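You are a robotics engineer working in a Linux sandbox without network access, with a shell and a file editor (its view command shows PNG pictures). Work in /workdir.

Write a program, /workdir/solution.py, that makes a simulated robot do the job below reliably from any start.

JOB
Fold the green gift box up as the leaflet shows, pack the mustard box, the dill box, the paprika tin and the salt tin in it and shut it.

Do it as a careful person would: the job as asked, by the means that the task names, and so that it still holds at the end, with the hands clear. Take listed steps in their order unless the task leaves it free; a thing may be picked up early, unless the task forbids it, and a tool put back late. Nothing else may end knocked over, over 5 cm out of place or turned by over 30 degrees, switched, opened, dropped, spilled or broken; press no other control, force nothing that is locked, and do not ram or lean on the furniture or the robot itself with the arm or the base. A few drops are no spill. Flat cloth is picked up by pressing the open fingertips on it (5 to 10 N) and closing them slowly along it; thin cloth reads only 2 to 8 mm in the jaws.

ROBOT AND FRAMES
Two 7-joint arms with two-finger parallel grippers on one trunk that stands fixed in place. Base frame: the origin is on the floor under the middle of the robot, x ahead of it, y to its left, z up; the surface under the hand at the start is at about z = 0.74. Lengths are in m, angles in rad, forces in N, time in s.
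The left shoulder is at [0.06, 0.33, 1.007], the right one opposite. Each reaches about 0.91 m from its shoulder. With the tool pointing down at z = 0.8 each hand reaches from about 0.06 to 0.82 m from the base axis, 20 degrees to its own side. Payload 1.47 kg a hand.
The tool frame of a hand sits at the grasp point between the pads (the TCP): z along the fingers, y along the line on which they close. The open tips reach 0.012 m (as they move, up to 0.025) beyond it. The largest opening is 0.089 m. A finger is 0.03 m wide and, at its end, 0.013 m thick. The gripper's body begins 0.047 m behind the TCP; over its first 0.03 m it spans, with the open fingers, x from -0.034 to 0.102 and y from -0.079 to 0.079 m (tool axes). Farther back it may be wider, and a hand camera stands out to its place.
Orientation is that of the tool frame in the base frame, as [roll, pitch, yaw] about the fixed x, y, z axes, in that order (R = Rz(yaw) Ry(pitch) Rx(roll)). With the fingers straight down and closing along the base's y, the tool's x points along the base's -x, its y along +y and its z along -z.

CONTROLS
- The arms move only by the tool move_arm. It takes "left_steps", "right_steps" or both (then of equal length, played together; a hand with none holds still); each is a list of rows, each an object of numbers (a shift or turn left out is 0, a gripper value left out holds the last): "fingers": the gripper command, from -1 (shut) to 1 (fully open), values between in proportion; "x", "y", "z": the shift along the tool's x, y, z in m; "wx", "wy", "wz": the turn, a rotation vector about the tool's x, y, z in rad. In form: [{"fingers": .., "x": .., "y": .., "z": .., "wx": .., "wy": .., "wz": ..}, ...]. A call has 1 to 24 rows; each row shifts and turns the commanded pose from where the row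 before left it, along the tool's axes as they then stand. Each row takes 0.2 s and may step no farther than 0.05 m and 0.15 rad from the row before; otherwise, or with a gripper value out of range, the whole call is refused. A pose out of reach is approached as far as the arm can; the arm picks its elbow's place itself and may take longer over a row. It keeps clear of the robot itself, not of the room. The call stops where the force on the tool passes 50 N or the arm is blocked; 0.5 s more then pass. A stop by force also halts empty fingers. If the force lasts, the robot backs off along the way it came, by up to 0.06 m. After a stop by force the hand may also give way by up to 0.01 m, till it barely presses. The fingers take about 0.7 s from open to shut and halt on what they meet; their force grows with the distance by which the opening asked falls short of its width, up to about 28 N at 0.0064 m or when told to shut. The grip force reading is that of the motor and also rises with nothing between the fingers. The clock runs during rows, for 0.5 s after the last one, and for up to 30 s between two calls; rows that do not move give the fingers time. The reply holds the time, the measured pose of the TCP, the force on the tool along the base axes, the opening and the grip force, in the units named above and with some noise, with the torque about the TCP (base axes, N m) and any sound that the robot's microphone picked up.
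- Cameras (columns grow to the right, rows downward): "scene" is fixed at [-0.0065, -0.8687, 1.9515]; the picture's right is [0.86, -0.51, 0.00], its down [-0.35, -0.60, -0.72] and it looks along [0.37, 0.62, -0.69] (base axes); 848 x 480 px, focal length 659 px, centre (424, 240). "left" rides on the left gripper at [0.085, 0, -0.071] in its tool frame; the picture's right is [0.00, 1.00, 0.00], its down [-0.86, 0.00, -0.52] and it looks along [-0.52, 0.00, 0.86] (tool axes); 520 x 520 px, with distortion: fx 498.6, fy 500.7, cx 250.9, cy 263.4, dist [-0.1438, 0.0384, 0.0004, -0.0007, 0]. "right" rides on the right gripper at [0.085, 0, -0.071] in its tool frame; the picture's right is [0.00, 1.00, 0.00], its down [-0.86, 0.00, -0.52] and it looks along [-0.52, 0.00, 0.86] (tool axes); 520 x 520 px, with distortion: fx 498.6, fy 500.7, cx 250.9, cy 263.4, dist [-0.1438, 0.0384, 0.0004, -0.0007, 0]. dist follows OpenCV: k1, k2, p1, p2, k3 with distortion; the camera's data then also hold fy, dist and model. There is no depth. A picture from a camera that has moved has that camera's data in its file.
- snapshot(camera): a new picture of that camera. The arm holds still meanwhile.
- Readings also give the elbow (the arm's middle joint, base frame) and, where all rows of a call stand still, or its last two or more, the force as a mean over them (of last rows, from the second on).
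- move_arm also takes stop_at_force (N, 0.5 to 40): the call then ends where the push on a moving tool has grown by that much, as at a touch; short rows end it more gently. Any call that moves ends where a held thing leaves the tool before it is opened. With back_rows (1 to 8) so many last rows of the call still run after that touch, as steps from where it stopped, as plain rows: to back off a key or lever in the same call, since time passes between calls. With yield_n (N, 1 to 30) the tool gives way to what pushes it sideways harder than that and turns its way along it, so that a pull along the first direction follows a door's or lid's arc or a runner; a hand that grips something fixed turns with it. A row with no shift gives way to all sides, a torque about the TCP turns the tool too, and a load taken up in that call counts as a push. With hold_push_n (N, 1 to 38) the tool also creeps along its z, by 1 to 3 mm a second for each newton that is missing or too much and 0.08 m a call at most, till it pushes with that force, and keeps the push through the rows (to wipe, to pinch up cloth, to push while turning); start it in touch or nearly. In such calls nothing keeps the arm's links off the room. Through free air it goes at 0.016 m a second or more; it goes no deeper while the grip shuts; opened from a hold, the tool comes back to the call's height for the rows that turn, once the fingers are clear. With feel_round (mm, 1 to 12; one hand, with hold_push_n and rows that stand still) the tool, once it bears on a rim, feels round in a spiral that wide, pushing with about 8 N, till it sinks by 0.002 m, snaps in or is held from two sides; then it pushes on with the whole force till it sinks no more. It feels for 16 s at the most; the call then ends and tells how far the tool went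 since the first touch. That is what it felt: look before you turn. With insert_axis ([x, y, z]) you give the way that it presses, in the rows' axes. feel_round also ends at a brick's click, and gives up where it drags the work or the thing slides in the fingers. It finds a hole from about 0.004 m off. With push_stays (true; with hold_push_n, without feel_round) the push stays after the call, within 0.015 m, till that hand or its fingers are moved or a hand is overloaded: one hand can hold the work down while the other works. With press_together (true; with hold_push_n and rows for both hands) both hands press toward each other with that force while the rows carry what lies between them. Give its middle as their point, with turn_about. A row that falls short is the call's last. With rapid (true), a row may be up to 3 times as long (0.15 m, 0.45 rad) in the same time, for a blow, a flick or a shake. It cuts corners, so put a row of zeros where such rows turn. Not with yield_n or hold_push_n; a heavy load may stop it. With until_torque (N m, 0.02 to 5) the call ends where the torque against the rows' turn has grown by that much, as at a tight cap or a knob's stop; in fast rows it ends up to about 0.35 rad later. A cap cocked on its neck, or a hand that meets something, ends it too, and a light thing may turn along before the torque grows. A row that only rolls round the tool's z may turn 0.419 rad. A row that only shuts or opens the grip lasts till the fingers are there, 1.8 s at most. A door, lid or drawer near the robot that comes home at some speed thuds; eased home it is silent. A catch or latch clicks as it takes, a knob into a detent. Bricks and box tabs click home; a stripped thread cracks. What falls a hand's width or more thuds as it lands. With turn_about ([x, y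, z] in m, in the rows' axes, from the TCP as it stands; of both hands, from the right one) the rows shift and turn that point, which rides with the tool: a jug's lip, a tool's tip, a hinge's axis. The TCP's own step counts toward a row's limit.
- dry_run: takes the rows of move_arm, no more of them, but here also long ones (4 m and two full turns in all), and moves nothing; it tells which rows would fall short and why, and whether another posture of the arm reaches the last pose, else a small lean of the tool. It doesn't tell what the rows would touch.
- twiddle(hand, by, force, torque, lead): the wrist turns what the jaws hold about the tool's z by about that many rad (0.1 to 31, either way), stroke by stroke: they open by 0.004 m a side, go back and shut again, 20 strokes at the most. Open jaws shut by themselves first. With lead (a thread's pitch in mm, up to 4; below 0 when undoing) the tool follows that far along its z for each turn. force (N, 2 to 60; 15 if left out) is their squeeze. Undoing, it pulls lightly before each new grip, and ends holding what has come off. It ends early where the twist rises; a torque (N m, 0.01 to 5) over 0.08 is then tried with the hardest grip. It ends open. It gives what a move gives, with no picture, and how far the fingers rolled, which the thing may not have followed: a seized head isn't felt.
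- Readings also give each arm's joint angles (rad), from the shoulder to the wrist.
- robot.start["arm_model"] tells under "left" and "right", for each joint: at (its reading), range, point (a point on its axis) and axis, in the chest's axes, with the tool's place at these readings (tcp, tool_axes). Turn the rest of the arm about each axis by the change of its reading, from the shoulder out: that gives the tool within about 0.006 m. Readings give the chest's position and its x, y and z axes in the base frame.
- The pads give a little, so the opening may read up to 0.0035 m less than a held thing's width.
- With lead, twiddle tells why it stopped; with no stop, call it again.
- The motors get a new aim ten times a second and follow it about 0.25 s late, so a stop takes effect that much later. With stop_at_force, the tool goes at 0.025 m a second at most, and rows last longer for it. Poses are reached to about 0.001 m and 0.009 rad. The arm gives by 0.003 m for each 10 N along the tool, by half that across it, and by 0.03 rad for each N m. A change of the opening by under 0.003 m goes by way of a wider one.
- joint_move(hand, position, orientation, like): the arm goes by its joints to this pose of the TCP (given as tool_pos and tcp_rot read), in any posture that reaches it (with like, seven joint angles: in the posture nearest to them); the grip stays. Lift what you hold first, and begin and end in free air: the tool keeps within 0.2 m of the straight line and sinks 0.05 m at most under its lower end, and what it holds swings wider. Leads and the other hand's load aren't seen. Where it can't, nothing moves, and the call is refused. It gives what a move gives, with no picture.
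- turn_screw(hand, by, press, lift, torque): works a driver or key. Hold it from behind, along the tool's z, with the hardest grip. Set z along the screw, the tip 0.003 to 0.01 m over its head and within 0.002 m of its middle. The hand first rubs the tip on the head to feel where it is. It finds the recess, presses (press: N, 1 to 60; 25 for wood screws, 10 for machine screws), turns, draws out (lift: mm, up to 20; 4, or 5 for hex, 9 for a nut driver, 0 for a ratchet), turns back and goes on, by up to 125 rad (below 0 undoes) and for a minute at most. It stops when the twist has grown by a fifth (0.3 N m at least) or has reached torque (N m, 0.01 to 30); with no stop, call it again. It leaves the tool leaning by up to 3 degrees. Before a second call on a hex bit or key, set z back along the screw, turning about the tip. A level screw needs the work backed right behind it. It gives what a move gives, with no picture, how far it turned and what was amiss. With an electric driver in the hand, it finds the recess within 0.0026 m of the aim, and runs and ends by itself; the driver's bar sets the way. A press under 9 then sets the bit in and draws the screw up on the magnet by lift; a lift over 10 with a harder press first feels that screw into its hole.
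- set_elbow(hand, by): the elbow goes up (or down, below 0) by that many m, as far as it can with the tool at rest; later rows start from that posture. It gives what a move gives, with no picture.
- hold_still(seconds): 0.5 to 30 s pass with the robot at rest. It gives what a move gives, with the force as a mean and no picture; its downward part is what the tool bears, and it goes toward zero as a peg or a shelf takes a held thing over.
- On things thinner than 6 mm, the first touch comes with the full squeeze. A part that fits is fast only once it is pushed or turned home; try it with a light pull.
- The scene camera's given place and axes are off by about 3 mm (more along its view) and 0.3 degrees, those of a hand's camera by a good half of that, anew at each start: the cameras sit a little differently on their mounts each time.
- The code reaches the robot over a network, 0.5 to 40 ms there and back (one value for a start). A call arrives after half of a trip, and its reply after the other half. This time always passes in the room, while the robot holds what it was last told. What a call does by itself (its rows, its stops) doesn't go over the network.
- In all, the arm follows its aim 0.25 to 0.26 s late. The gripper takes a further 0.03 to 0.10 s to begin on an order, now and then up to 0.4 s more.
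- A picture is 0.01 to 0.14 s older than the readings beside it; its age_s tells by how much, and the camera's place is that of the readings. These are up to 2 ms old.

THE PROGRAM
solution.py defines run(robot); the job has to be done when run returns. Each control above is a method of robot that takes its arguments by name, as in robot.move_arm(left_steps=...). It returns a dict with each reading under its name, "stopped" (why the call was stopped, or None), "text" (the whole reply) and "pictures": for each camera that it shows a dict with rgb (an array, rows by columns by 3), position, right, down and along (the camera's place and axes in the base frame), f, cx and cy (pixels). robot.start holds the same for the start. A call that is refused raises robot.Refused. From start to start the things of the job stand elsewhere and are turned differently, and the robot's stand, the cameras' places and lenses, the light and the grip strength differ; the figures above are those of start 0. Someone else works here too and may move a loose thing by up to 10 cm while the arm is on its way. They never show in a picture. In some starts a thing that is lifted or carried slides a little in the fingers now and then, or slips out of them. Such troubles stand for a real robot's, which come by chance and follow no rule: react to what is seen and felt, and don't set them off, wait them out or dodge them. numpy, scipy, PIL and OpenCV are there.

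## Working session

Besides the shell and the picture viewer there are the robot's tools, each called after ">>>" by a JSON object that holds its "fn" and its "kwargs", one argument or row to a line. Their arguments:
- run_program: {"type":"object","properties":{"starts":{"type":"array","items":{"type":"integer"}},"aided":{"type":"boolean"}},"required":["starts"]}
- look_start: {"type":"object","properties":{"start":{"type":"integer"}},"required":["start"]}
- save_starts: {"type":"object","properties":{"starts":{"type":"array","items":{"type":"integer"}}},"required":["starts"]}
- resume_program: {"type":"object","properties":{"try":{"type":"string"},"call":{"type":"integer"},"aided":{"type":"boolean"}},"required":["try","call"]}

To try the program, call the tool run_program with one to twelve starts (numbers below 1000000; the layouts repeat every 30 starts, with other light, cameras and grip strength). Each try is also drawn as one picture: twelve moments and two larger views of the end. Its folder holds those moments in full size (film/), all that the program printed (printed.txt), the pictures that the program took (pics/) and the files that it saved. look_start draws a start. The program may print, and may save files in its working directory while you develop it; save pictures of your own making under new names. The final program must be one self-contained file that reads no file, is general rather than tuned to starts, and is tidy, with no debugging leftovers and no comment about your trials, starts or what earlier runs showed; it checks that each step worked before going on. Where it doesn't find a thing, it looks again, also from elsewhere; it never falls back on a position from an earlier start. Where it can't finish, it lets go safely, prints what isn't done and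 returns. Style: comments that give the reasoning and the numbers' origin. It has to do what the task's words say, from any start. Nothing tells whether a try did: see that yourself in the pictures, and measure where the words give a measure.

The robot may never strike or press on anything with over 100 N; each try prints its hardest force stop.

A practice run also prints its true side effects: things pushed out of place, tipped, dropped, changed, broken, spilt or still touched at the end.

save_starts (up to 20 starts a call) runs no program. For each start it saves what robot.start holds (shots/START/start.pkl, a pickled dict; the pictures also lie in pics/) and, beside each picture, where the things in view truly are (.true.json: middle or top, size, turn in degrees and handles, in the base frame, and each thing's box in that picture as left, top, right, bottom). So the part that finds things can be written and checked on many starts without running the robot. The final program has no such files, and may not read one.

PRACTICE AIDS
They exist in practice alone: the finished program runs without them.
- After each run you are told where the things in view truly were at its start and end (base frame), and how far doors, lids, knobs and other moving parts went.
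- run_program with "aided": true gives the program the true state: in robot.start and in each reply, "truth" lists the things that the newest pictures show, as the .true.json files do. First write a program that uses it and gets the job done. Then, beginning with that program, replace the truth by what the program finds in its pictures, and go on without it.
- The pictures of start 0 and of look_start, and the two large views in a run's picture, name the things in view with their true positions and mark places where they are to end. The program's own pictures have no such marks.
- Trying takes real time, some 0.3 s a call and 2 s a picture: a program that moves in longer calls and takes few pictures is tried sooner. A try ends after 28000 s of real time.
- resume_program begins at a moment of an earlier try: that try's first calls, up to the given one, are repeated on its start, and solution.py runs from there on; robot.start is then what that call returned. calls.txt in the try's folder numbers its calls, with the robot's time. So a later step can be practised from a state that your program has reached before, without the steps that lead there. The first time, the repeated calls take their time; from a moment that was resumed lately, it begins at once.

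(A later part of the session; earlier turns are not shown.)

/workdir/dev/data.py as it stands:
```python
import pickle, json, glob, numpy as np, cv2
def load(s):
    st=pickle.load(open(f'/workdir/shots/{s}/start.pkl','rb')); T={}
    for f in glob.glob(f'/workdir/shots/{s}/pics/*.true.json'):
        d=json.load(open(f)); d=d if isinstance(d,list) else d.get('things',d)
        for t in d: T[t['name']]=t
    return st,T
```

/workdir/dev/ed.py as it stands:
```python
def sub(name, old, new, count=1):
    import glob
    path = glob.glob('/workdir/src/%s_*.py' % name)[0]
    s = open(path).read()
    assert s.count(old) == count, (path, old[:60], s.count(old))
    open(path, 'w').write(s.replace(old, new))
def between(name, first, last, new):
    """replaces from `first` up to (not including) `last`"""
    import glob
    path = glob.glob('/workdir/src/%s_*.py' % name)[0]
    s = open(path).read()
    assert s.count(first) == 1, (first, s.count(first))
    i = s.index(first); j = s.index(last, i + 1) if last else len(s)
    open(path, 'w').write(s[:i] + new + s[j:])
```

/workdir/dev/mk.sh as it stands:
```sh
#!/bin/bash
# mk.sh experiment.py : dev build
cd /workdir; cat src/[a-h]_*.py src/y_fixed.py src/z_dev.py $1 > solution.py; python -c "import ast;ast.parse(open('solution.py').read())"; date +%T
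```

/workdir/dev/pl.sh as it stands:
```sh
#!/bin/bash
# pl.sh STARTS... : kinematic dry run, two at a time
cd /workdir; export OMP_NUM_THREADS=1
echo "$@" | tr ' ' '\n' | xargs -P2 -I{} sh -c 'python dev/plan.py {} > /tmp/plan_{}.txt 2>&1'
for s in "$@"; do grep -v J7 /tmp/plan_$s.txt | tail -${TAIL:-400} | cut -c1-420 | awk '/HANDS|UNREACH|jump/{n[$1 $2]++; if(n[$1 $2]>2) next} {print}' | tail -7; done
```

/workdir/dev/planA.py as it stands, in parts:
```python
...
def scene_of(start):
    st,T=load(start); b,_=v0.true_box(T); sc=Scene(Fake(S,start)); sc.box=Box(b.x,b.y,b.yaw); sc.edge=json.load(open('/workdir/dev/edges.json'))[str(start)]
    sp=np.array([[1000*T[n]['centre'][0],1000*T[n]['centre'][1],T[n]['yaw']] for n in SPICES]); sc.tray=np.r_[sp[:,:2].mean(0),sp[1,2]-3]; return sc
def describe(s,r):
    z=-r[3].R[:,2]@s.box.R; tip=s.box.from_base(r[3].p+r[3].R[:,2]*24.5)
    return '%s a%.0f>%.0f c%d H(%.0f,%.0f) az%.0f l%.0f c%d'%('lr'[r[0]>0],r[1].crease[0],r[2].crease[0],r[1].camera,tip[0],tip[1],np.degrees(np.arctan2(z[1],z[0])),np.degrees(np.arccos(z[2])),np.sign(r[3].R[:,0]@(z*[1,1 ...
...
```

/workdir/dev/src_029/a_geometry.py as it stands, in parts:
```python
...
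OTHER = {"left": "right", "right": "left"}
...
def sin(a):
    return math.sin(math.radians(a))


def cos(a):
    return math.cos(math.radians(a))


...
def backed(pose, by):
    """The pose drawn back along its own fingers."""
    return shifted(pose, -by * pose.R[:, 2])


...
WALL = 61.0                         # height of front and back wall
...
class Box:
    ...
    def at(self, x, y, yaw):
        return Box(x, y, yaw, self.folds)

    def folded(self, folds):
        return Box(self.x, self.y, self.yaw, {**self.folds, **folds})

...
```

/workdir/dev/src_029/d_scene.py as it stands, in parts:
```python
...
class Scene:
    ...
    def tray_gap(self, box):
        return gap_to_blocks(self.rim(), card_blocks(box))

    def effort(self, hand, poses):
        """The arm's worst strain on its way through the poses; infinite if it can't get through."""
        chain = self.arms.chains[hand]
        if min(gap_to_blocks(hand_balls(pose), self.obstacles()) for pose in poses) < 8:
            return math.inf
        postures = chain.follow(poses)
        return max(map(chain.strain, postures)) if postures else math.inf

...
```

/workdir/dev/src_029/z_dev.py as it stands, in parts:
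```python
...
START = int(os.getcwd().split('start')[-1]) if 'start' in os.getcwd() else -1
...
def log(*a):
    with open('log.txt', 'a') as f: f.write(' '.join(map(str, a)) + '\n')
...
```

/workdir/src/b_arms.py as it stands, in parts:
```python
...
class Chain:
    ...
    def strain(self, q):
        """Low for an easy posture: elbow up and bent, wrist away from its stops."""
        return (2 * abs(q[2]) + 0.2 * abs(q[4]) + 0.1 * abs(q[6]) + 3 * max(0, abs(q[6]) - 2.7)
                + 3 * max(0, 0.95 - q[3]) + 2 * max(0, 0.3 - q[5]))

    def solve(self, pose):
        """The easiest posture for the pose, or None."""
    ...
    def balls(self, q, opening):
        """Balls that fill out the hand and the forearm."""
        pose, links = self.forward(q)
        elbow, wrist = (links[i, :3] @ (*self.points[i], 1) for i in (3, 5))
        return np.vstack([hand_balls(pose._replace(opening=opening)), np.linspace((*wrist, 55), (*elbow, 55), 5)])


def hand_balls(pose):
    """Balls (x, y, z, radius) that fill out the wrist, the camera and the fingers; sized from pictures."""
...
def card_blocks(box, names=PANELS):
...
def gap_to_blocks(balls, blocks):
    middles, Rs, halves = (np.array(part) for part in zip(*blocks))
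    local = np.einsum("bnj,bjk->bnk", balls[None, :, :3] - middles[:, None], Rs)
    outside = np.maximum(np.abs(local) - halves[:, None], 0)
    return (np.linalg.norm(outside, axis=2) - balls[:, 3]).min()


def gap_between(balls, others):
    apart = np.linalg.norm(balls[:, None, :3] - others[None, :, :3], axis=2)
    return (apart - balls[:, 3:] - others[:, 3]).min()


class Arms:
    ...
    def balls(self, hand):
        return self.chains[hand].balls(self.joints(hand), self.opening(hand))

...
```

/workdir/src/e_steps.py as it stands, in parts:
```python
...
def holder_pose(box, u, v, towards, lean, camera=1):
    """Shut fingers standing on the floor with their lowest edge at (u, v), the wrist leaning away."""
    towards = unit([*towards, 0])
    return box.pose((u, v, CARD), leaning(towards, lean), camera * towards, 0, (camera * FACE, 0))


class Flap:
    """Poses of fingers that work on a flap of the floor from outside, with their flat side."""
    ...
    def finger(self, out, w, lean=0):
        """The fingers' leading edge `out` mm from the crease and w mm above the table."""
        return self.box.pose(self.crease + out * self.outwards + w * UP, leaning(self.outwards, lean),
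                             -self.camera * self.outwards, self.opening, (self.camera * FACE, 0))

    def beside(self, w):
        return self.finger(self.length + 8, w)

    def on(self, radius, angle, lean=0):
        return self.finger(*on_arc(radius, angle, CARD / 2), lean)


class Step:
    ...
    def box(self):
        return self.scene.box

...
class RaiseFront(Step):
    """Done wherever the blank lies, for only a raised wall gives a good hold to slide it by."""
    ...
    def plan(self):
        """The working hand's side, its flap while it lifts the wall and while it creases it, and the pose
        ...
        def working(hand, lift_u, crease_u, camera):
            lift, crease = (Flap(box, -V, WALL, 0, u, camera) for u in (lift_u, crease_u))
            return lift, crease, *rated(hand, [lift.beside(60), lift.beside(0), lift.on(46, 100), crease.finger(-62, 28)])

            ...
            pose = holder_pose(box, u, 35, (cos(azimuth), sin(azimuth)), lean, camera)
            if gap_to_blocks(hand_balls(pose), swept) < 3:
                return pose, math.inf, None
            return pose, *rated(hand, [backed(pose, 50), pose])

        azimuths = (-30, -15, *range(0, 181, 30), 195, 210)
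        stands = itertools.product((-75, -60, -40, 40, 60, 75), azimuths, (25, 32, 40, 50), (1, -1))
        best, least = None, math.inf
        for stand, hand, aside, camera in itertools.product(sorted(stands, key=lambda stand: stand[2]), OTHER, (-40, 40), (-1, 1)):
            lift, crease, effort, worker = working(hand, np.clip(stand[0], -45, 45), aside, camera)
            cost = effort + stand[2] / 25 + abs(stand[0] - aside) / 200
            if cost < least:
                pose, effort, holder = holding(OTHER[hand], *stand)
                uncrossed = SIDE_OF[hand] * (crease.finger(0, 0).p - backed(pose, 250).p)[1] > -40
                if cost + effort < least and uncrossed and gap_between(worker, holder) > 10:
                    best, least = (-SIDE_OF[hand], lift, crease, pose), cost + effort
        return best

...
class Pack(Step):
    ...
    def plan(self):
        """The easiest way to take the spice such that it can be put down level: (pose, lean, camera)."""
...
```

```bash
cd /workdir && cat > /tmp/t.py <<'EOF'
import sys; sys.path.insert(0,'/workdir/dev')
from planA import *
sc=scene_of(25); print(sc.tray, sc.edge); b0=sc.box
for x,y,yaw in ((560,280,-68),(560,260,-68),(560,240,-68),(560,280,-80),(560,290,-90),(560,300,-100)):
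    sc.box=b0.at(x,y,yaw); s=RaiseFront(sc,1); r=s.plan()
    print(x,y,yaw,'tray %.0f'%sc.tray_gap(sc.box), r and describe(s,r))
    for u,az,l in ((75,0,40),(75,-15,40),(75,0,50),(75,-30,50),(75,-30,32),(75,-45,40)):
        p=holder_pose(sc.box,u,35,(cos(az),sin(az)),l,1); 
        swept=[bl for a in (90,120,150) for bl in card_blocks(sc.box.folded({'front':a}),('front',*s.disturbed))]
        print('   ',(u,az,l),'%.1f'%sc.effort('right',[backed(p,50),p]),'%.1f'%sc.effort('right',[p]),'gap %.0f'%gap_to_blocks(hand_balls(p),swept),end='')
    print()
EOF
OMP_NUM_THREADS=1 python /tmp/t.py
```

```text
[662.5 -82.  -12. ] 488.0
560 280 -68 tray 29 None
    (75, 0, 40) inf inf gap 7    (75, -15, 40) 0.7 0.7 gap 4    (75, 0, 50) inf inf gap -1    (75, -30, 50) 0.4 0.4 gap -8    (75, -30, 32) 0.3 0.3 gap 8    (75, -45, 40) 0.4 0.4 gap -5
560 260 -68 tray 9 None
    (75, 0, 40) inf inf gap 7    (75, -15, 40) 0.3 0.3 gap 4    (75, 0, 50) inf inf gap -1    (75, -30, 50) 0.4 0.4 gap -8    (75, -30, 32) 0.3 0.3 gap 8    (75, -45, 40) 0.4 0.4 gap -5
560 240 -68 tray 2 None
    (75, 0, 40) 1.5 1.5 gap 7    (75, -15, 40) 0.3 0.3 gap 4    (75, 0, 50) 1.5 1.5 gap -1    (75, -30, 50) inf 0.4 gap -8    (75, -30, 32) 0.3 0.3 gap 8    (75, -45, 40) 0.4 0.4 gap -5
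560 280 -80 tray 17 l a45>-40 c1 H(64,35) az0 l40 c1
    (75, 0, 40) 0.3 0.3 gap 7    (75, -15, 40) 0.4 0.4 gap 4    (75, 0, 50) 0.4 0.4 gap -1    (75, -30, 50) 0.4 0.4 gap -8    (75, -30, 32) 0.3 0.3 gap 8    (75, -45, 40) 0.8 0.8 gap -5
560 290 -90 tray 33 l a45>-40 c1 H(64,35) az-0 l40 c1
    (75, 0, 40) 0.3 0.3 gap 7    (75, -15, 40) 0.4 0.4 gap 4    (75, 0, 50) 0.4 0.4 gap -1    (75, -30, 50) 0.7 0.7 gap -8    (75, -30, 32) 0.3 0.3 gap 8    (75, -45, 40) 1.6 1.5 gap -5
560 300 -100 tray 41 l a45>40 c1 H(65,29) az30 l40 c1
    (75, 0, 40) 0.4 0.4 gap 7    (75, -15, 40) 0.6 0.6 gap 4    (75, 0, 50) 0.4 0.4 gap -1    (75, -30, 50) 1.2 1.2 gap -8    (75, -30, 32) 1.3 1.3 gap 8    (75, -45, 40) 0.8 0.8 gap -5
```

```bash
cd /workdir && cat > /tmp/t.py <<'EOF'
import sys; sys.path.insert(0,'/workdir/dev')
from planA import *
sc=scene_of(25); b0=sc.box
for x,y,yaw in ((560,280,-68),(560,260,-68),(570,230,-31),(540,210,-31)):
    B=sc.box=b0.at(x,y,yaw); s=RaiseFront(sc,1); print(x,y,yaw)
    for u,az,l in ((75,-15,40),(75,-30,32),(75,-30,25),(75,-45,25),(75,-60,25)):
      for hc in (1,-1):
        p=holder_pose(sc.box,u,35,(cos(az),sin(az)),l,hc); ch=sc.arms.chains['right']; q=ch.solve(p)
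        if q is None or ch.strain(q)>1.4: continue
        swept=[bl for a in (90,120,150) for bl in card_blocks(sc.box.folded({'front':a}),('front',*s.disturbed))]
        H=ch.balls(q,0); cl=sc.arms.chains['left']; o=[]
        for cam in (1,-1):
            def g(p):
                q=cl.solve(p); return -99 if q is None else gap_between(cl.balls(q,0),H)
            o.append('c%d'%cam); o+=['%.0f'%g(p) for p in (Flap(B,-V,WALL,0,45,cam).beside(0),Flap(B,-V,WALL,0,45,cam).finger(25,36),Flap(B,-V,WALL,0,45,cam).on(46,100),Flap(B,-V,WALL,0,-40,cam).finger(-62,28),Flap(B,-V,WALL,0,-70,cam).finger(-62,28))]
        print('  ',(u,az,l,hc),'%.1f'%ch.strain(q),'card %.0f'%gap_to_blocks(hand_balls(p),swept),*o)
EOF
OMP_NUM_THREADS=1 python /tmp/t.py
```

```text
560 280 -68
   (75, -15, 40, 1) 0.7 card 4 c1 27 26 10 48 77 c-1 49 28 10 48 77
   (75, -15, 40, -1) 0.7 card 4 c1 27 7 -18 27 49 c-1 49 28 10 27 49
   (75, -30, 32, 1) 0.3 card 8 c1 -2 9 -6 28 51 c-1 28 21 -6 28 51
   (75, -30, 32, -1) 0.2 card 8 c1 -2 15 -16 27 44 c-1 28 21 -6 27 44
   (75, -30, 25, 1) 0.9 card 10 c1 -10 2 -10 16 42 c-1 27 20 -4 16 42
   (75, -30, 25, -1) 0.8 card 12 c1 -10 2 -10 16 41 c-1 27 20 -4 16 41
   (75, -45, 25, 1) 0.4 card -5 c1 -17 -9 -11 -0 25 c-1 9 8 -5 -0 25
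   (75, -45, 25, -1) 0.2 card 11 c1 -17 -9 -7 -0 25 c-1 9 8 -5 -0 25
   (75, -60, 25, 1) 1.0 card -9 c1 -8 -20 -22 -17 7 c-1 -2 -7 -22 -17 7
   (75, -60, 25, -1) 0.0 card 14 c1 -8 -20 -22 -17 7 c-1 -2 -7 -22 -17 7
560 260 -68
   (75, -15, 40, 1) 0.3 card 4 c1 27 26 10 48 77 c-1 49 28 10 48 77
   (75, -15, 40, -1) 0.3 card 4 c1 27 7 -18 27 49 c-1 49 28 10 27 49
   (75, -30, 32, 1) 0.3 card 8 c1 -2 9 -6 28 51 c-1 28 21 -6 28 51
   (75, -30, 32, -1) 0.2 card 8 c1 -2 15 -16 27 44 c-1 28 21 -6 27 44
   (75, -30, 25, 1) 0.4 card 10 c1 -10 2 -10 16 42 c-1 22 17 -4 16 42
   (75, -30, 25, -1) 0.3 card 12 c1 -10 2 -10 16 41 c-1 22 17 -4 16 41
   (75, -45, 25, 1) 0.3 card -5 c1 -17 -9 -11 -0 25 c-1 5 5 -5 -0 25
   (75, -45, 25, -1) 0.1 card 11 c1 -17 -9 -7 -0 25 c-1 5 5 -5 -0 25
   (75, -60, 25, 1) 0.9 card -9 c1 -8 -20 -22 -17 7 c-1 -6 -7 -22 -17 7
   (75, -60, 25, -1) 0.1 card 14 c1 -8 -20 -22 -17 7 c-1 -6 -7 -22 -17 7
570 230 -31
540 210 -31
   (75, -60, 25, 1) 0.7 card -9 c1 -61 -58 -42 -17 7 c-1 -61 -58 -42 -17 7
   (75, -60, 25, -1) 0.6 card 14 c1 -61 -58 -42 -17 7 c-1 -61 -58 -42 -17 7
```

```bash
cd /workdir && python - <<'EOF'
import sys; sys.path.insert(0,'/workdir/dev')
from ed import *
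sub('e','''        for stand, hand, aside, camera in itertools.product(sorted(stands, key=lambda stand: stand[2]), OTHER, (-40, 40), (-1, 1)):
            lift, crease, effort, worker = working(hand, np.clip(stand[0], -45, 45), aside, camera)
            cost = effort + stand[2] / 25 + abs(stand[0] - aside) / 200
''','''        works = list(itertools.product(OTHER, (-45, -25, 25, 45), (-40, 40), (-1, 1)))    # clear of the thumb notch
        for stand, (hand, lift_u, crease_u, camera) in itertools.product(sorted(stands, key=lambda stand: stand[2]), works):
            if abs(stand[0] - lift_u) > 50:
                continue
            lift, crease, effort, worker = working(hand, lift_u, crease_u, camera)
            cost = effort + stand[2] / 25 + abs(stand[0] - lift_u) / 100 + abs(stand[0] - crease_u) / 200
''')
EOF
dev/pl.sh 25 6; dev/mk.sh; SMOKE=1 OMP_NUM_THREADS=1 python dev/plan.py 20 2>&1 | tail -1
```

```text
25 t696 cpu49 drag l a25>-40 c1 H(64,38) az-15 l40 c1[4s] LiftBa-1@95,160,0[5s] FoldEa-1@95,300,-75[2s] FoldEa+1@75,300,-90[3s] LiftSi+1@95,380,-90[2s] RollSi+1@75,180,-90[6s] m18/g8 d18/g7 p18/g12 s0/g10 ShutLi-1@95,160,-97[0s] !!no free way for the right hand to [ 555.  135. 1161.] shut30 
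6 t646 cpu49 drag r a-45>-40 c1 H(-65,29) az150 l40 c1[15s] LiftBa-1@95,140,0[10s] FoldEa-1@95,160,-90[0s] m0/g6 d0/g6 p18/g24 s0/g18 shut0 
15:24:24
20 t636 cpu38 r a-25>40 c-1 H(-29,29) az150 l32 c1[9s] LiftBa-1@95,140,-0[8s] FoldEa-1@95,140,-90[0s] m0/g6 d0/g6 p0/g12 s0/g6 shut0 
```

>>> {"fn": "run_program", "kwargs": {
  "starts": [0,16,20,29,6,13],
  "aided": true
}}

```text
start 0: the program ran to its end; ended at 777 s after 348 calls; force stops 1, the hardest at 50 N; side effects: none; picture: runs/031_start0/film.png
truly, at the start (base frame, m): green gift box middle [0.528, 0.245, 0.741], turned -97.0 degrees; mustard box middle [0.737, -0.185, 0.753], turned -148.0 degrees; green gift box inside top [0.532, 0.244, 0.743], turned -97.0 degrees; dill box middle [0.595, -0.175, 0.753], turned -148.0 degrees; paprika tin middle [0.631, -0.242, 0.753], turned -157.0 degrees; salt tin middle [0.7, -0.118, 0.753], turned -157.0 degrees; red napkin middle [0.566, -0.646, 0.762]; green gift box front wall middle [0.442, 0.256, 0.741], turned to 0.0 degrees (shut 90.0, open 0.0); green gift box right front ear middle [0.427, 0.137, 0.741], turned to -0.0 degrees (shut 90.0, open 0.0); green gift box right outer wall middle [0.511, 0.117, 0.741], turned to -0.0 degrees (shut 90.0, open 0.0); green gift box right wall top middle [0.507, 0.083, 0.741], turned to 0.0 degrees (shut 90.0, open 0.0); green gift box left front ear middle [0.458, 0.375, 0.741], turned to -0.0 degrees (shut 90.0, open 0.0); green gift box right inner wall middle [0.502, 0.05, 0.741], turned to 0.0 degrees (shut 90.0, open 0.0); green gift box back wall middle [0.614, 0.234, 0.741], turned to -0.0 degrees (shut 90.0, open 0.0); green gift box right back ear middle [0.597, 0.115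, 0.741], turned to 0.0 degrees (shut 90.0, open 0.0); green gift box left outer wall middle [0.544, 0.373, 0.741], turned to -0.0 degrees (shut 90.0, open 0.0)
truly, at the end (base frame, m): green gift box middle [0.458, 0.247, 0.741], turned -94.0 degrees; mustard box middle [0.737, -0.185, 0.753], turned -148.0 degrees; green gift box inside top [0.462, 0.247, 0.743], turned -94.0 degrees; dill box middle [0.595, -0.175, 0.753], turned -148.0 degrees; paprika tin middle [0.631, -0.242, 0.753], turned -157.0 degrees; salt tin middle [0.7, -0.118, 0.753], turned -157.0 degrees; green gift box left inner wall middle [0.467, 0.382, 0.8], turned to 58.2 degrees (shut 90.0, open 0.0); green gift box left lid wing middle [0.551, 0.351, 0.85], turned to 0.2 degrees (shut 90.0, open 0.0); green gift box left wall top middle [0.468, 0.4, 0.774], turned to 43.4 degrees (shut 90.0, open 0.0); green gift box left front ear middle [0.431, 0.349, 0.772], turned to 78.7 degrees (shut 90.0, open 0.0); green gift box left outer wall middle [0.466, 0.372, 0.756], turned to 28.4 degrees (shut 90.0, open 0.0); green gift box left back ear middle [0.496, 0.341, 0.771], turned to 87.1 degrees (shut 90.0, open 0.0); green gift box tuck flap middle [0.586, 0.239, 0.919], turned to -1.4 degrees (shut 90.0, open 0.0); green gift box lid middle [0.544, 0.242, 0.85], turned to -30.1 degrees (shut 90.0, open 0.0); green gift box front wall middle [0.4, 0.251, 0.772], turned to 86.6 degrees (shut 90.0, open 0.0); green gift box back wall middle [0.515, 0.243, 0.772], turned to 89.1 degrees (shut 90.0, open 0.0)
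truly, parts that move: green gift box front wall turns from 90 (shut) to 0 (open) degrees: 0 at the start, 0 to 152.1 on the way, 86.6 at the end; green gift box right front ear turns from 90 (shut) to 0 (open) degrees: -0 at the start, -47.6 to 153.3 on the way, 87.7 at the end; green gift box right outer wall turns from 90 (shut) to 0 (open) degrees: -0 at the start, -0 to 90.4 on the way, 51.3 at the end; green gift box right wall top turns from 90 (shut) to 0 (open) degrees: 0 at the start, 0 to 75.3 on the way, 50.8 at the end; green gift box left front ear turns from 90 (shut) to 0 (open) degrees: -0 at the start, -47.6 to 152.3 on the way, 78.7 at the end; green gift box right inner wall turns from 90 (shut) to 0 (open) degrees: 0 at the start, 0 to 111.4 on the way, 62.2 at the end; green gift box back wall turns from 90 (shut) to 0 (open) degrees: -0 at the start, -0 to 162.4 on the way, 89.1 at the end; green gift box right back ear turns from 90 (shut) to 0 (open) degrees: 0 at the start, -78.5 to 154.9 on the way, 87.8 at the end
Stopped, as it did not come out as it should. Not done: roll the left side wall over the ears, pack the mustard box, pack the dill box, pack the paprika tin, pack the salt tin, bend the lid's wings and tuck flap, shut the lid.

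start 16: the program ran to its end; ended at 298 s after 135 calls; force stops 0; side effects: none; picture: runs/031_start16/film.png
truly, at the start (base frame, m): green gift box middle [0.526, 0.138, 0.741], turned 35.0 degrees; mustard box middle [0.627, -0.094, 0.753], turned -41.0 degrees; green gift box inside top [0.524, 0.141, 0.743], turned 35.0 degrees; dill box middle [0.66, -0.232, 0.753], turned -41.0 degrees; paprika tin middle [0.713, -0.178, 0.753], turned -50.0 degrees; salt tin middle [0.574, -0.148, 0.753], turned -50.0 degrees; green gift box left back ear middle [0.379, 0.138, 0.741], turned to 0.0 degrees (shut 90.0, open 0.0); green gift box back wall middle [0.476, 0.209, 0.741], turned to -0.0 degrees (shut 90.0, open 0.0); green gift box left outer wall middle [0.421, 0.063, 0.741], turned to -0.0 degrees (shut 90.0, open 0.0); green gift box left lid wing middle [0.337, 0.216, 0.741], turned to -0.0 degrees (shut 90.0, open 0.0); green gift box lid middle [0.426, 0.279, 0.741], turned to -0.0 degrees (shut 90.0, open 0.0); green gift box left wall top middle [0.393, 0.044, 0.741], turned to -0.0 degrees (shut 90.0, open 0.0); green gift box left inner wall middle [0.366, 0.024, 0.741], turned to -0.0 degrees (shut 90.0, open 0.0); green gift box left front ear middle [0.478, -0.001, 0.741], turned to -0.0 degrees (shut 90.0, open 0.0); green gift box front wall middle [0.576, 0.067, 0.741], turned to 0.0 degrees (shut 90.0, open 0.0); green gift box right back ear middle [0.574, 0.277, 0.741], turned to 0.0 degrees (shut 90.0, open 0.0)
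truly, at the end (base frame, m): green gift box middle [0.523, 0.138, 0.741], turned 33.0 degrees; mustard box middle [0.627, -0.094, 0.753], turned -41.0 degrees; green gift box inside top [0.521, 0.141, 0.743], turned 33.0 degrees; dill box middle [0.66, -0.232, 0.753], turned -41.0 degrees; paprika tin middle [0.713, -0.178, 0.753], turned -50.0 degrees; salt tin middle [0.574, -0.148, 0.753], turned -50.0 degrees; green gift box tuck flap middle [0.383, 0.35, 0.742], turned to -0.0 degrees (shut 90.0, open 0.0); green gift box lid middle [0.428, 0.282, 0.742], turned to 0.0 degrees (shut 90.0, open 0.0); green gift box right lid wing middle [0.519, 0.342, 0.742], turned to 0.0 degrees (shut 90.0, open 0.0); green gift box left lid wing middle [0.337, 0.222, 0.742], turned to -0.0 degrees (shut 90.0, open 0.0); green gift box back wall middle [0.475, 0.21, 0.742], turned to 0.0 degrees (shut 90.0, open 0.0); green gift box right back ear middle [0.576, 0.275, 0.742], turned to 0.0 degrees (shut 90.0, open 0.0); green gift box left back ear middle [0.376, 0.143, 0.742], turned to 0.0 degrees (shut 90.0, open 0.0)
truly, parts that move: green gift box left back ear turns from 90 (shut) to 0 (open) degrees: 0 at the start, 0 to 0 on the way, 0 at the end; green gift box back wall turns from 90 (shut) to 0 (open) degrees: -0 at the start, -0 to 2.1 on the way, 0 at the end; green gift box left outer wall turns from 90 (shut) to 0 (open) degrees: -0 at the start, -0 to 0.1 on the way, 0.1 at the end; green gift box left lid wing turns from 90 (shut) to 0 (open) degrees: -0 at the start, -0 to -0 on the way, -0 at the end; green gift box lid turns from 90 (shut) to 0 (open) degrees: -0 at the start, -0 to 1.9 on the way, 0 at the end; green gift box left wall top turns from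 90 (shut) to 0 (open) degrees: -0 at the start, -0 to -0 on the way, -0 at the end; green gift box left inner wall turns from 90 (shut) to 0 (open) degrees: -0 at the start, -0 to -0 on the way, -0 at the end; green gift box left front ear turns from 90 (shut) to 0 (open) degrees: -0 at the start, -42.9 to -0 on the way, -19.5 at the end
Stopped, as it did not come out as it should. Not done: lift the back wall, crease the back wall, fold in the left ears, fold in the right ears, lift the right side wall, roll the right side wall over the ears, lift the left side wall, roll the left side wall over the ears, pack the mustard box, pack the dill box, pack the paprika tin, pack the salt tin, bend the lid's wings and tuck flap, shut the lid.

start 20: the program ran to its end; ended at 688 s after 284 calls; force stops 1, the hardest at 50 N; side effects: none; picture: runs/031_start20/film.png
truly, at the start (base frame, m): green gift box middle [0.603, 0.13, 0.741], turned -89.0 degrees; mustard box middle [0.643, -0.224, 0.753], turned -13.0 degrees; green gift box inside top [0.607, 0.13, 0.743], turned -89.0 degrees; dill box middle [0.738, -0.329, 0.753], turned -13.0 degrees; paprika tin middle [0.759, -0.256, 0.753], turned -22.0 degrees; salt tin middle [0.623, -0.297, 0.753], turned -22.0 degrees; green gift box front wall middle [0.516, 0.128, 0.741], turned to 0.0 degrees (shut 90.0, open 0.0); green gift box left front ear middle [0.515, 0.248, 0.741], turned to -0.0 degrees (shut 90.0, open 0.0); green gift box right front ear middle [0.519, 0.008, 0.741], turned to -0.0 degrees (shut 90.0, open 0.0); green gift box left outer wall middle [0.601, 0.259, 0.741], turned to -0.0 degrees (shut 90.0, open 0.0); green gift box right outer wall middle [0.605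, 0.001, 0.741], turned to -0.0 degrees (shut 90.0, open 0.0); green gift box left wall top middle [0.6, 0.292, 0.741], turned to 0.0 degrees (shut 90.0, open 0.0); green gift box right wall top middle [0.606, -0.033, 0.741], turned to 0.0 degrees (shut 90.0, open 0.0); green gift box left inner wall middle [0.6, 0.326, 0.741], turned to 0.0 degrees (shut 90.0, open 0.0); green gift box back wall middle [0.69, 0.131, 0.741], turned to -0.0 degrees (shut 90.0, open 0.0); green gift box right inner wall middle [0.606, -0.067, 0.741], turned to 0.0 degrees (shut 90.0, open 0.0)
truly, at the end (base frame, m): green gift box middle [0.525, 0.139, 0.741], turned -88.0 degrees; mustard box middle [0.643, -0.224, 0.753], turned -13.0 degrees; green gift box inside top [0.529, 0.139, 0.743], turned -88.0 degrees; dill box middle [0.738, -0.329, 0.753], turned -13.0 degrees; paprika tin middle [0.759, -0.256, 0.753], turned -22.0 degrees; salt tin middle [0.623, -0.297, 0.753], turned -22.0 degrees; green gift box left inner wall middle [0.519, 0.335, 0.742], turned to -0.0 degrees (shut 90.0, open 0.0); green gift box left lid wing middle [0.604, 0.25, 0.855], turned to -1.1 degrees (shut 90.0, open 0.0); green gift box left front ear middle [0.489, 0.234, 0.772], turned to 85.8 degrees (shut 90.0, open 0.0); green gift box left wall top middle [0.52, 0.302, 0.742], turned to -0.0 degrees (shut 90.0, open 0.0); green gift box left outer wall middle [0.521, 0.268, 0.742], turned to 0.1 degrees (shut 90.0, open 0.0); green gift box left back ear middle [0.558, 0.236, 0.774], turned to 86.7 degrees (shut 90.0, open 0.0); green gift box tuck flap middle [0.638, 0.142, 0.929], turned to -13.2 degrees (shut 90.0, open 0.0); green gift box front wall middle [0.466, 0.137, 0.772], turned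 to 86.4 degrees (shut 90.0, open 0.0); green gift box lid middle [0.607, 0.141, 0.854], turned to -9.9 degrees (shut 90.0, open 0.0)
truly, parts that move: green gift box front wall turns from 90 (shut) to 0 (open) degrees: 0 at the start, 0 to 147.9 on the way, 86.4 at the end; green gift box left front ear turns from 90 (shut) to 0 (open) degrees: -0 at the start, -31.8 to 151.5 on the way, 85.8 at the end; green gift box right front ear turns from 90 (shut) to 0 (open) degrees: -0 at the start, -31.8 to 151.8 on the way, 86.3 at the end; green gift box left outer wall turns from 90 (shut) to 0 (open) degrees: -0 at the start, -0.6 to 0.4 on the way, 0.1 at the end; green gift box right outer wall turns from 90 (shut) to 0 (open) degrees: -0 at the start, -0 to 90.4 on the way, 43.7 at the end; green gift box left wall top turns from 90 (shut) to 0 (open) degrees: 0 at the start, -0.1 to 0.1 on the way, -0 at the end; green gift box right wall top turns from 90 (shut) to 0 (open) degrees: 0 at the start, -0.1 to 67 on the way, 35.5 at the end; green gift box left inner wall turns from 90 (shut) to 0 (open) degrees: 0 at the start, -0.1 to 0 on the way, -0 at the end
Stopped, as the box is no longer where it was. Not done: roll the right side wall over the ears, lift the left side wall, roll the left side wall over the ears, pack the mustard box, pack the dill box, pack the paprika tin, pack the salt tin, bend the lid's wings and tuck flap, shut the lid.

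start 29: the program ran to its end; ended at 976 s after 410 calls; force stops 1, the hardest at 65 N; side effects: none; picture: runs/031_start29/film.png
truly, at the start (base frame, m): green gift box middle [0.598, 0.102, 0.741], turned -66.0 degrees; mustard box middle [0.767, -0.253, 0.753], turned -123.0 degrees; green gift box inside top [0.601, 0.103, 0.743], turned -66.0 degrees; dill box middle [0.635, -0.306, 0.753], turned -123.0 degrees; paprika tin middle [0.697, -0.35, 0.753], turned -132.0 degrees; salt tin middle [0.706, -0.209, 0.753], turned -132.0 degrees; green gift box left back ear middle [0.627, 0.246, 0.741], turned to 0.0 degrees (shut 90.0, open 0.0); green gift box back wall middle [0.677, 0.137, 0.741], turned to -0.0 degrees (shut 90.0, open 0.0); green gift box left outer wall middle [0.545, 0.22, 0.741], turned to -0.0 degrees (shut 90.0, open 0.0); green gift box left lid wing middle [0.711, 0.272, 0.741], turned to 0.0 degrees (shut 90.0, open 0.0); green gift box left wall top middle [0.532, 0.25, 0.741], turned to 0.0 degrees (shut 90.0, open 0.0); green gift box lid middle [0.755, 0.172, 0.741], turned to -0.0 degrees (shut 90.0, open 0.0); green gift box left inner wall middle [0.518, 0.281, 0.741], turned to 0.0 degrees (shut 90.0, open 0.0); green gift box left front ear middle [0.471, 0.176, 0.741], turned to -0.0 degrees (shut 90.0, open 0.0); green gift box front wall middle [0.518, 0.066, 0.741], turned to 0.0 degrees (shut 90.0, open 0.0); green gift box tuck flap middle [0.83, 0.205, 0.741], turned to -0.0 degrees (shut 90.0, open 0.0)
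truly, at the end (base frame, m): green gift box middle [0.565, 0.158, 0.741], turned -88.0 degrees; mustard box middle [0.767, -0.253, 0.753], turned -123.0 degrees; green gift box inside top [0.569, 0.158, 0.743], turned -88.0 degrees; dill box middle [0.635, -0.306, 0.753], turned -123.0 degrees; paprika tin middle [0.697, -0.35, 0.753], turned -132.0 degrees; salt tin middle [0.706, -0.209, 0.753], turned -132.0 degrees; green gift box left inner wall middle [0.558, 0.331, 0.804], turned to 1.3 degrees (shut 90.0, open 0.0); green gift box left wall top middle [0.559, 0.306, 0.782], turned to 1.2 degrees (shut 90.0, open 0.0); green gift box left front ear middle [0.528, 0.253, 0.772], turned to 87.2 degrees (shut 90.0, open 0.0); green gift box left outer wall middle [0.56, 0.28, 0.761], turned to 38.9 degrees (shut 90.0, open 0.0); green gift box left lid wing middle [0.649, 0.271, 0.848], turned to 0.1 degrees (shut 90.0, open 0.0); green gift box left back ear middle [0.593, 0.255, 0.771], turned to 87.1 degrees (shut 90.0, open 0.0); green gift box front wall middle [0.507, 0.155, 0.772], turned to 87.4 degrees (shut 90.0, open 0.0); green gift box lid middle [0.653, 0.161, 0.848], turned to -34.2 degrees (shut 90.0, open 0.0); green gift box tuck flap middle [0.699, 0.163, 0.915], turned to 0.0 degrees (shut 90.0, open 0.0)
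truly, parts that move: green gift box left back ear turns from 90 (shut) to 0 (open) degrees: 0 at the start, -78.1 to 153.5 on the way, 87.1 at the end; green gift box back wall turns from 90 (shut) to 0 (open) degrees: -0 at the start, -0 to 162.2 on the way, 89.5 at the end; green gift box left outer wall turns from 90 (shut) to 0 (open) degrees: -0 at the start, -1.4 to 87.5 on the way, 38.9 at the end; green gift box left lid wing turns from 90 (shut) to 0 (open) degrees: 0 at the start, 0 to 0.1 on the way, 0.1 at the end; green gift box left wall top turns from 90 (shut) to 0 (open) degrees: 0 at the start, 0 to 7.4 on the way, 1.2 at the end; green gift box lid turns from 90 (shut) to 0 (open) degrees: -0 at the start, -65.7 to 10 on the way, -34.2 at the end; green gift box left inner wall turns from 90 (shut) to 0 (open) degrees: 0 at the start, 0 to 6.9 on the way, 1.3 at the end; green gift box left front ear turns from 90 (shut) to 0 (open) degrees: -0 at the start, -39.1 to 154 on the way, 87.2 at the end
Stopped, as the box is no longer where it was. Not done: roll the left side wall over the ears, pack the mustard box, pack the dill box, pack the paprika tin, pack the salt tin, bend the lid's wings and tuck flap, shut the lid.

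start 6: the program ran to its end; ended at 1073 s after 449 calls; force stops 2, the hardest at 67 N; side effects: none; picture: runs/031_start6/film.png
truly, at the start (base frame, m): green gift box middle [0.594, 0.296, 0.741], turned -31.0 degrees; mustard box middle [0.689, -0.214, 0.753], turned -64.0 degrees; green gift box inside top [0.596, 0.299, 0.743], turned -31.0 degrees; dill box middle [0.665, -0.354, 0.753], turned -64.0 degrees; paprika tin middle [0.735, -0.325, 0.753], turned -73.0 degrees; salt tin middle [0.619, -0.243, 0.753], turned -73.0 degrees; green gift box left front ear middle [0.447, 0.285, 0.741], turned to -0.0 degrees (shut 90.0, open 0.0); green gift box front wall middle [0.549, 0.222, 0.741], turned to 0.0 degrees (shut 90.0, open 0.0); green gift box left outer wall middle [0.484, 0.363, 0.741], turned to -0.0 degrees (shut 90.0, open 0.0); green gift box left wall top middle [0.455, 0.38, 0.741], turned to -0.0 degrees (shut 90.0, open 0.0); green gift box left inner wall middle [0.426, 0.398, 0.741], turned to -0.0 degrees (shut 90.0, open 0.0); green gift box right front ear middle [0.652, 0.16, 0.741], turned to -0.0 degrees (shut 90.0, open 0.0); green gift box left back ear middle [0.536, 0.431, 0.741], turned to 0.0 degrees (shut 90.0, open 0.0); green gift box right outer wall middle [0.704, 0.229, 0.741], turned to -0.0 degrees (shut 90.0, open 0.0); green gift box back wall middle [0.639, 0.37, 0.741], turned to -0.0 degrees (shut 90.0, open 0.0); red napkin middle [0.616, -0.646, 0.762]
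truly, at the end (base frame, m): green gift box middle [0.529, 0.188, 0.741], turned -90.0 degrees; mustard box middle [0.689, -0.214, 0.753], turned -64.0 degrees; green gift box inside top [0.533, 0.188, 0.743], turned -90.0 degrees; dill box middle [0.665, -0.354, 0.753], turned -64.0 degrees; paprika tin middle [0.735, -0.325, 0.753], turned -73.0 degrees; salt tin middle [0.619, -0.243, 0.753], turned -73.0 degrees; green gift box left inner wall middle [0.528, 0.36, 0.805], turned to 1.3 degrees (shut 90.0, open 0.0); green gift box left wall top middle [0.528, 0.336, 0.783], turned to 1.3 degrees (shut 90.0, open 0.0); green gift box left front ear middle [0.496, 0.284, 0.771], turned to 86.3 degrees (shut 90.0, open 0.0); green gift box left lid wing middle [0.615, 0.298, 0.849], turned to 0.1 degrees (shut 90.0, open 0.0); green gift box left outer wall middle [0.528, 0.31, 0.761], turned to 39.6 degrees (shut 90.0, open 0.0); green gift box left back ear middle [0.56, 0.285, 0.771], turned to 85.2 degrees (shut 90.0, open 0.0); green gift box front wall middle [0.472, 0.187, 0.772], turned to 88.8 degrees (shut 90.0, open 0.0); green gift box lid middle [0.615, 0.188, 0.849], turned to -32.8 degrees (shut 90.0, open 0.0); green gift box tuck flap middle [0.66, 0.189, 0.917], turned to -0.1 degrees (shut 90.0, open 0.0); red napkin middle [0.616, -0.646, 0.762]
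truly, parts that move: green gift box left front ear turns from 90 (shut) to 0 (open) degrees: -0 at the start, -40.7 to 152.2 on the way, 86.3 at the end; green gift box front wall turns from 90 (shut) to 0 (open) degrees: 0 at the start, 0 to 150 on the way, 88.8 at the end; green gift box left outer wall turns from 90 (shut) to 0 (open) degrees: -0 at the start, -1.6 to 87.8 on the way, 39.6 at the end; green gift box left wall top turns from 90 (shut) to 0 (open) degrees: -0 at the start, -0.1 to 7.3 on the way, 1.3 at the end; green gift box left inner wall turns from 90 (shut) to 0 (open) degrees: -0 at the start, -0.1 to 6.8 on the way, 1.3 at the end; green gift box right front ear turns from 90 (shut) to 0 (open) degrees: -0 at the start, -40.7 to 153.2 on the way, 87.2 at the end; green gift box left back ear turns from 90 (shut) to 0 (open) degrees: 0 at the start, -77.7 to 153.7 on the way, 85.2 at the end; green gift box right outer wall turns from 90 (shut) to 0 (open) degrees: -0 at the start, -0 to 90.4 on the way, 41.1 at the end
Stopped, as the box is no longer where it was. Not done: roll the left side wall over the ears, pack the mustard box, pack the dill box, pack the paprika tin, pack the salt tin, bend the lid's wings and tuck flap, shut the lid.

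start 13: the program ran to its end; ended at 712 s after 300 calls; force stops 0; side effects: none; picture: runs/031_start13/film.png
truly, at the start (base frame, m): green gift box middle [0.576, 0.347, 0.741], turned -111.0 degrees; mustard box middle [0.523, -0.257, 0.753], turned 98.0 degrees; green gift box inside top [0.579, 0.345, 0.743], turned -111.0 degrees; dill box middle [0.59, -0.132, 0.753], turned 98.0 degrees; paprika tin middle [0.514, -0.138, 0.753], turned 89.0 degrees; salt tin middle [0.599, -0.251, 0.753], turned 89.0 degrees; seasoning tray middle [0.557, -0.195, 0.746], turned 95.0 degrees; green gift box right front ear middle [0.453, 0.264, 0.741], turned to -0.0 degrees (shut 90.0, open 0.0); green gift box right inner wall middle [0.507, 0.163, 0.741], turned to 0.0 degrees (shut 90.0, open 0.0); green gift box right wall top middle [0.518, 0.194, 0.741], turned to 0.0 degrees (shut 90.0, open 0.0); green gift box right outer wall middle [0.53, 0.226, 0.741], turned to -0.0 degrees (shut 90.0, open 0.0); green gift box right back ear middle [0.614, 0.204, 0.741], turned to 0.0 degrees (shut 90.0, open 0.0); green gift box front wall middle [0.494, 0.377, 0.741], turned to 0.0 degrees (shut 90.0, open 0.0); green gift box back wall middle [0.657, 0.316, 0.741], turned to -0.0 degrees (shut 90.0, open 0.0); green gift box right lid wing middle [0.699, 0.183, 0.741], turned to 0.0 degrees (shut 90.0, open 0.0); green gift box left front ear middle [0.537, 0.489, 0.741], turned to -0.0 degrees (shut 90.0, open 0.0)
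truly, at the end (base frame, m): green gift box middle [0.479, 0.301, 0.741], turned -89.0 degrees; mustard box middle [0.523, -0.257, 0.753], turned 98.0 degrees; green gift box inside top [0.483, 0.301, 0.743], turned -89.0 degrees; paprika tin middle [0.514, -0.138, 0.753], turned 89.0 degrees; green gift box left lid wing middle [0.558, 0.412, 0.855], turned to -1.1 degrees (shut 90.0, open 0.0); green gift box tuck flap middle [0.589, 0.303, 0.93], turned to -12.5 degrees (shut 90.0, open 0.0); green gift box left front ear middle [0.443, 0.396, 0.773], turned to 87.8 degrees (shut 90.0, open 0.0); green gift box lid middle [0.56, 0.302, 0.855], turned to -9.7 degrees (shut 90.0, open 0.0); green gift box left back ear middle [0.513, 0.398, 0.774], turned to 86.6 degrees (shut 90.0, open 0.0); green gift box front wall middle [0.42, 0.3, 0.772], turned to 84.8 degrees (shut 90.0, open 0.0); green gift box left outer wall middle [0.476, 0.43, 0.742], turned to 0.2 degrees (shut 90.0, open 0.0); green gift box left wall top middle [0.476, 0.464, 0.742], turned to 0.0 degrees (shut 90.0, open 0.0); green gift box left inner wall middle [0.475, 0.497, 0.742], turned to -0.0 degrees (shut 90.0, open 0.0); green gift box back wall middle [0.539, 0.302, 0.772], turned to 82.6 degrees (shut 90.0, open 0.0); green gift box right lid wing middle [0.562, 0.193, 0.855], turned to -1.5 degrees (shut 90.0, open 0.0); green gift box right inner wall middle [0.481, 0.185, 0.808], turned to 60.9 degrees (shut 90.0, open 0.0)
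truly, parts that move: green gift box right front ear turns from 90 (shut) to 0 (open) degrees: -0 at the start, -20.7 to 153.3 on the way, 87.1 at the end; green gift box right inner wall turns from 90 (shut) to 0 (open) degrees: 0 at the start, 0 to 112.7 on the way, 60.9 at the end; green gift box right wall top turns from 90 (shut) to 0 (open) degrees: 0 at the start, -0.2 to 74.6 on the way, 41.7 at the end; green gift box right outer wall turns from 90 (shut) to 0 (open) degrees: -0 at the start, -0 to 91.2 on the way, 45.9 at the end; green gift box right back ear turns from 90 (shut) to 0 (open) degrees: 0 at the start, -17.9 to 152.9 on the way, 80.6 at the end; green gift box front wall turns from 90 (shut) to 0 (open) degrees: 0 at the start, 0 to 142.9 on the way, 84.8 at the end; green gift box back wall turns from 90 (shut) to 0 (open) degrees: -0 at the start, -0 to 143.9 on the way, 82.6 at the end; green gift box right lid wing turns from 90 (shut) to 0 (open) degrees: 0 at the start, -1.5 to 2.8 on the way, -1.5 at the end
Stopped, as the box is no longer where it was. Not done: roll the right side wall over the ears, lift the left side wall, roll the left side wall over the ears, pack the mustard box, pack the dill box, pack the paprika tin, pack the salt tin, bend the lid's wings and tuck flap, shut the lid.
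```

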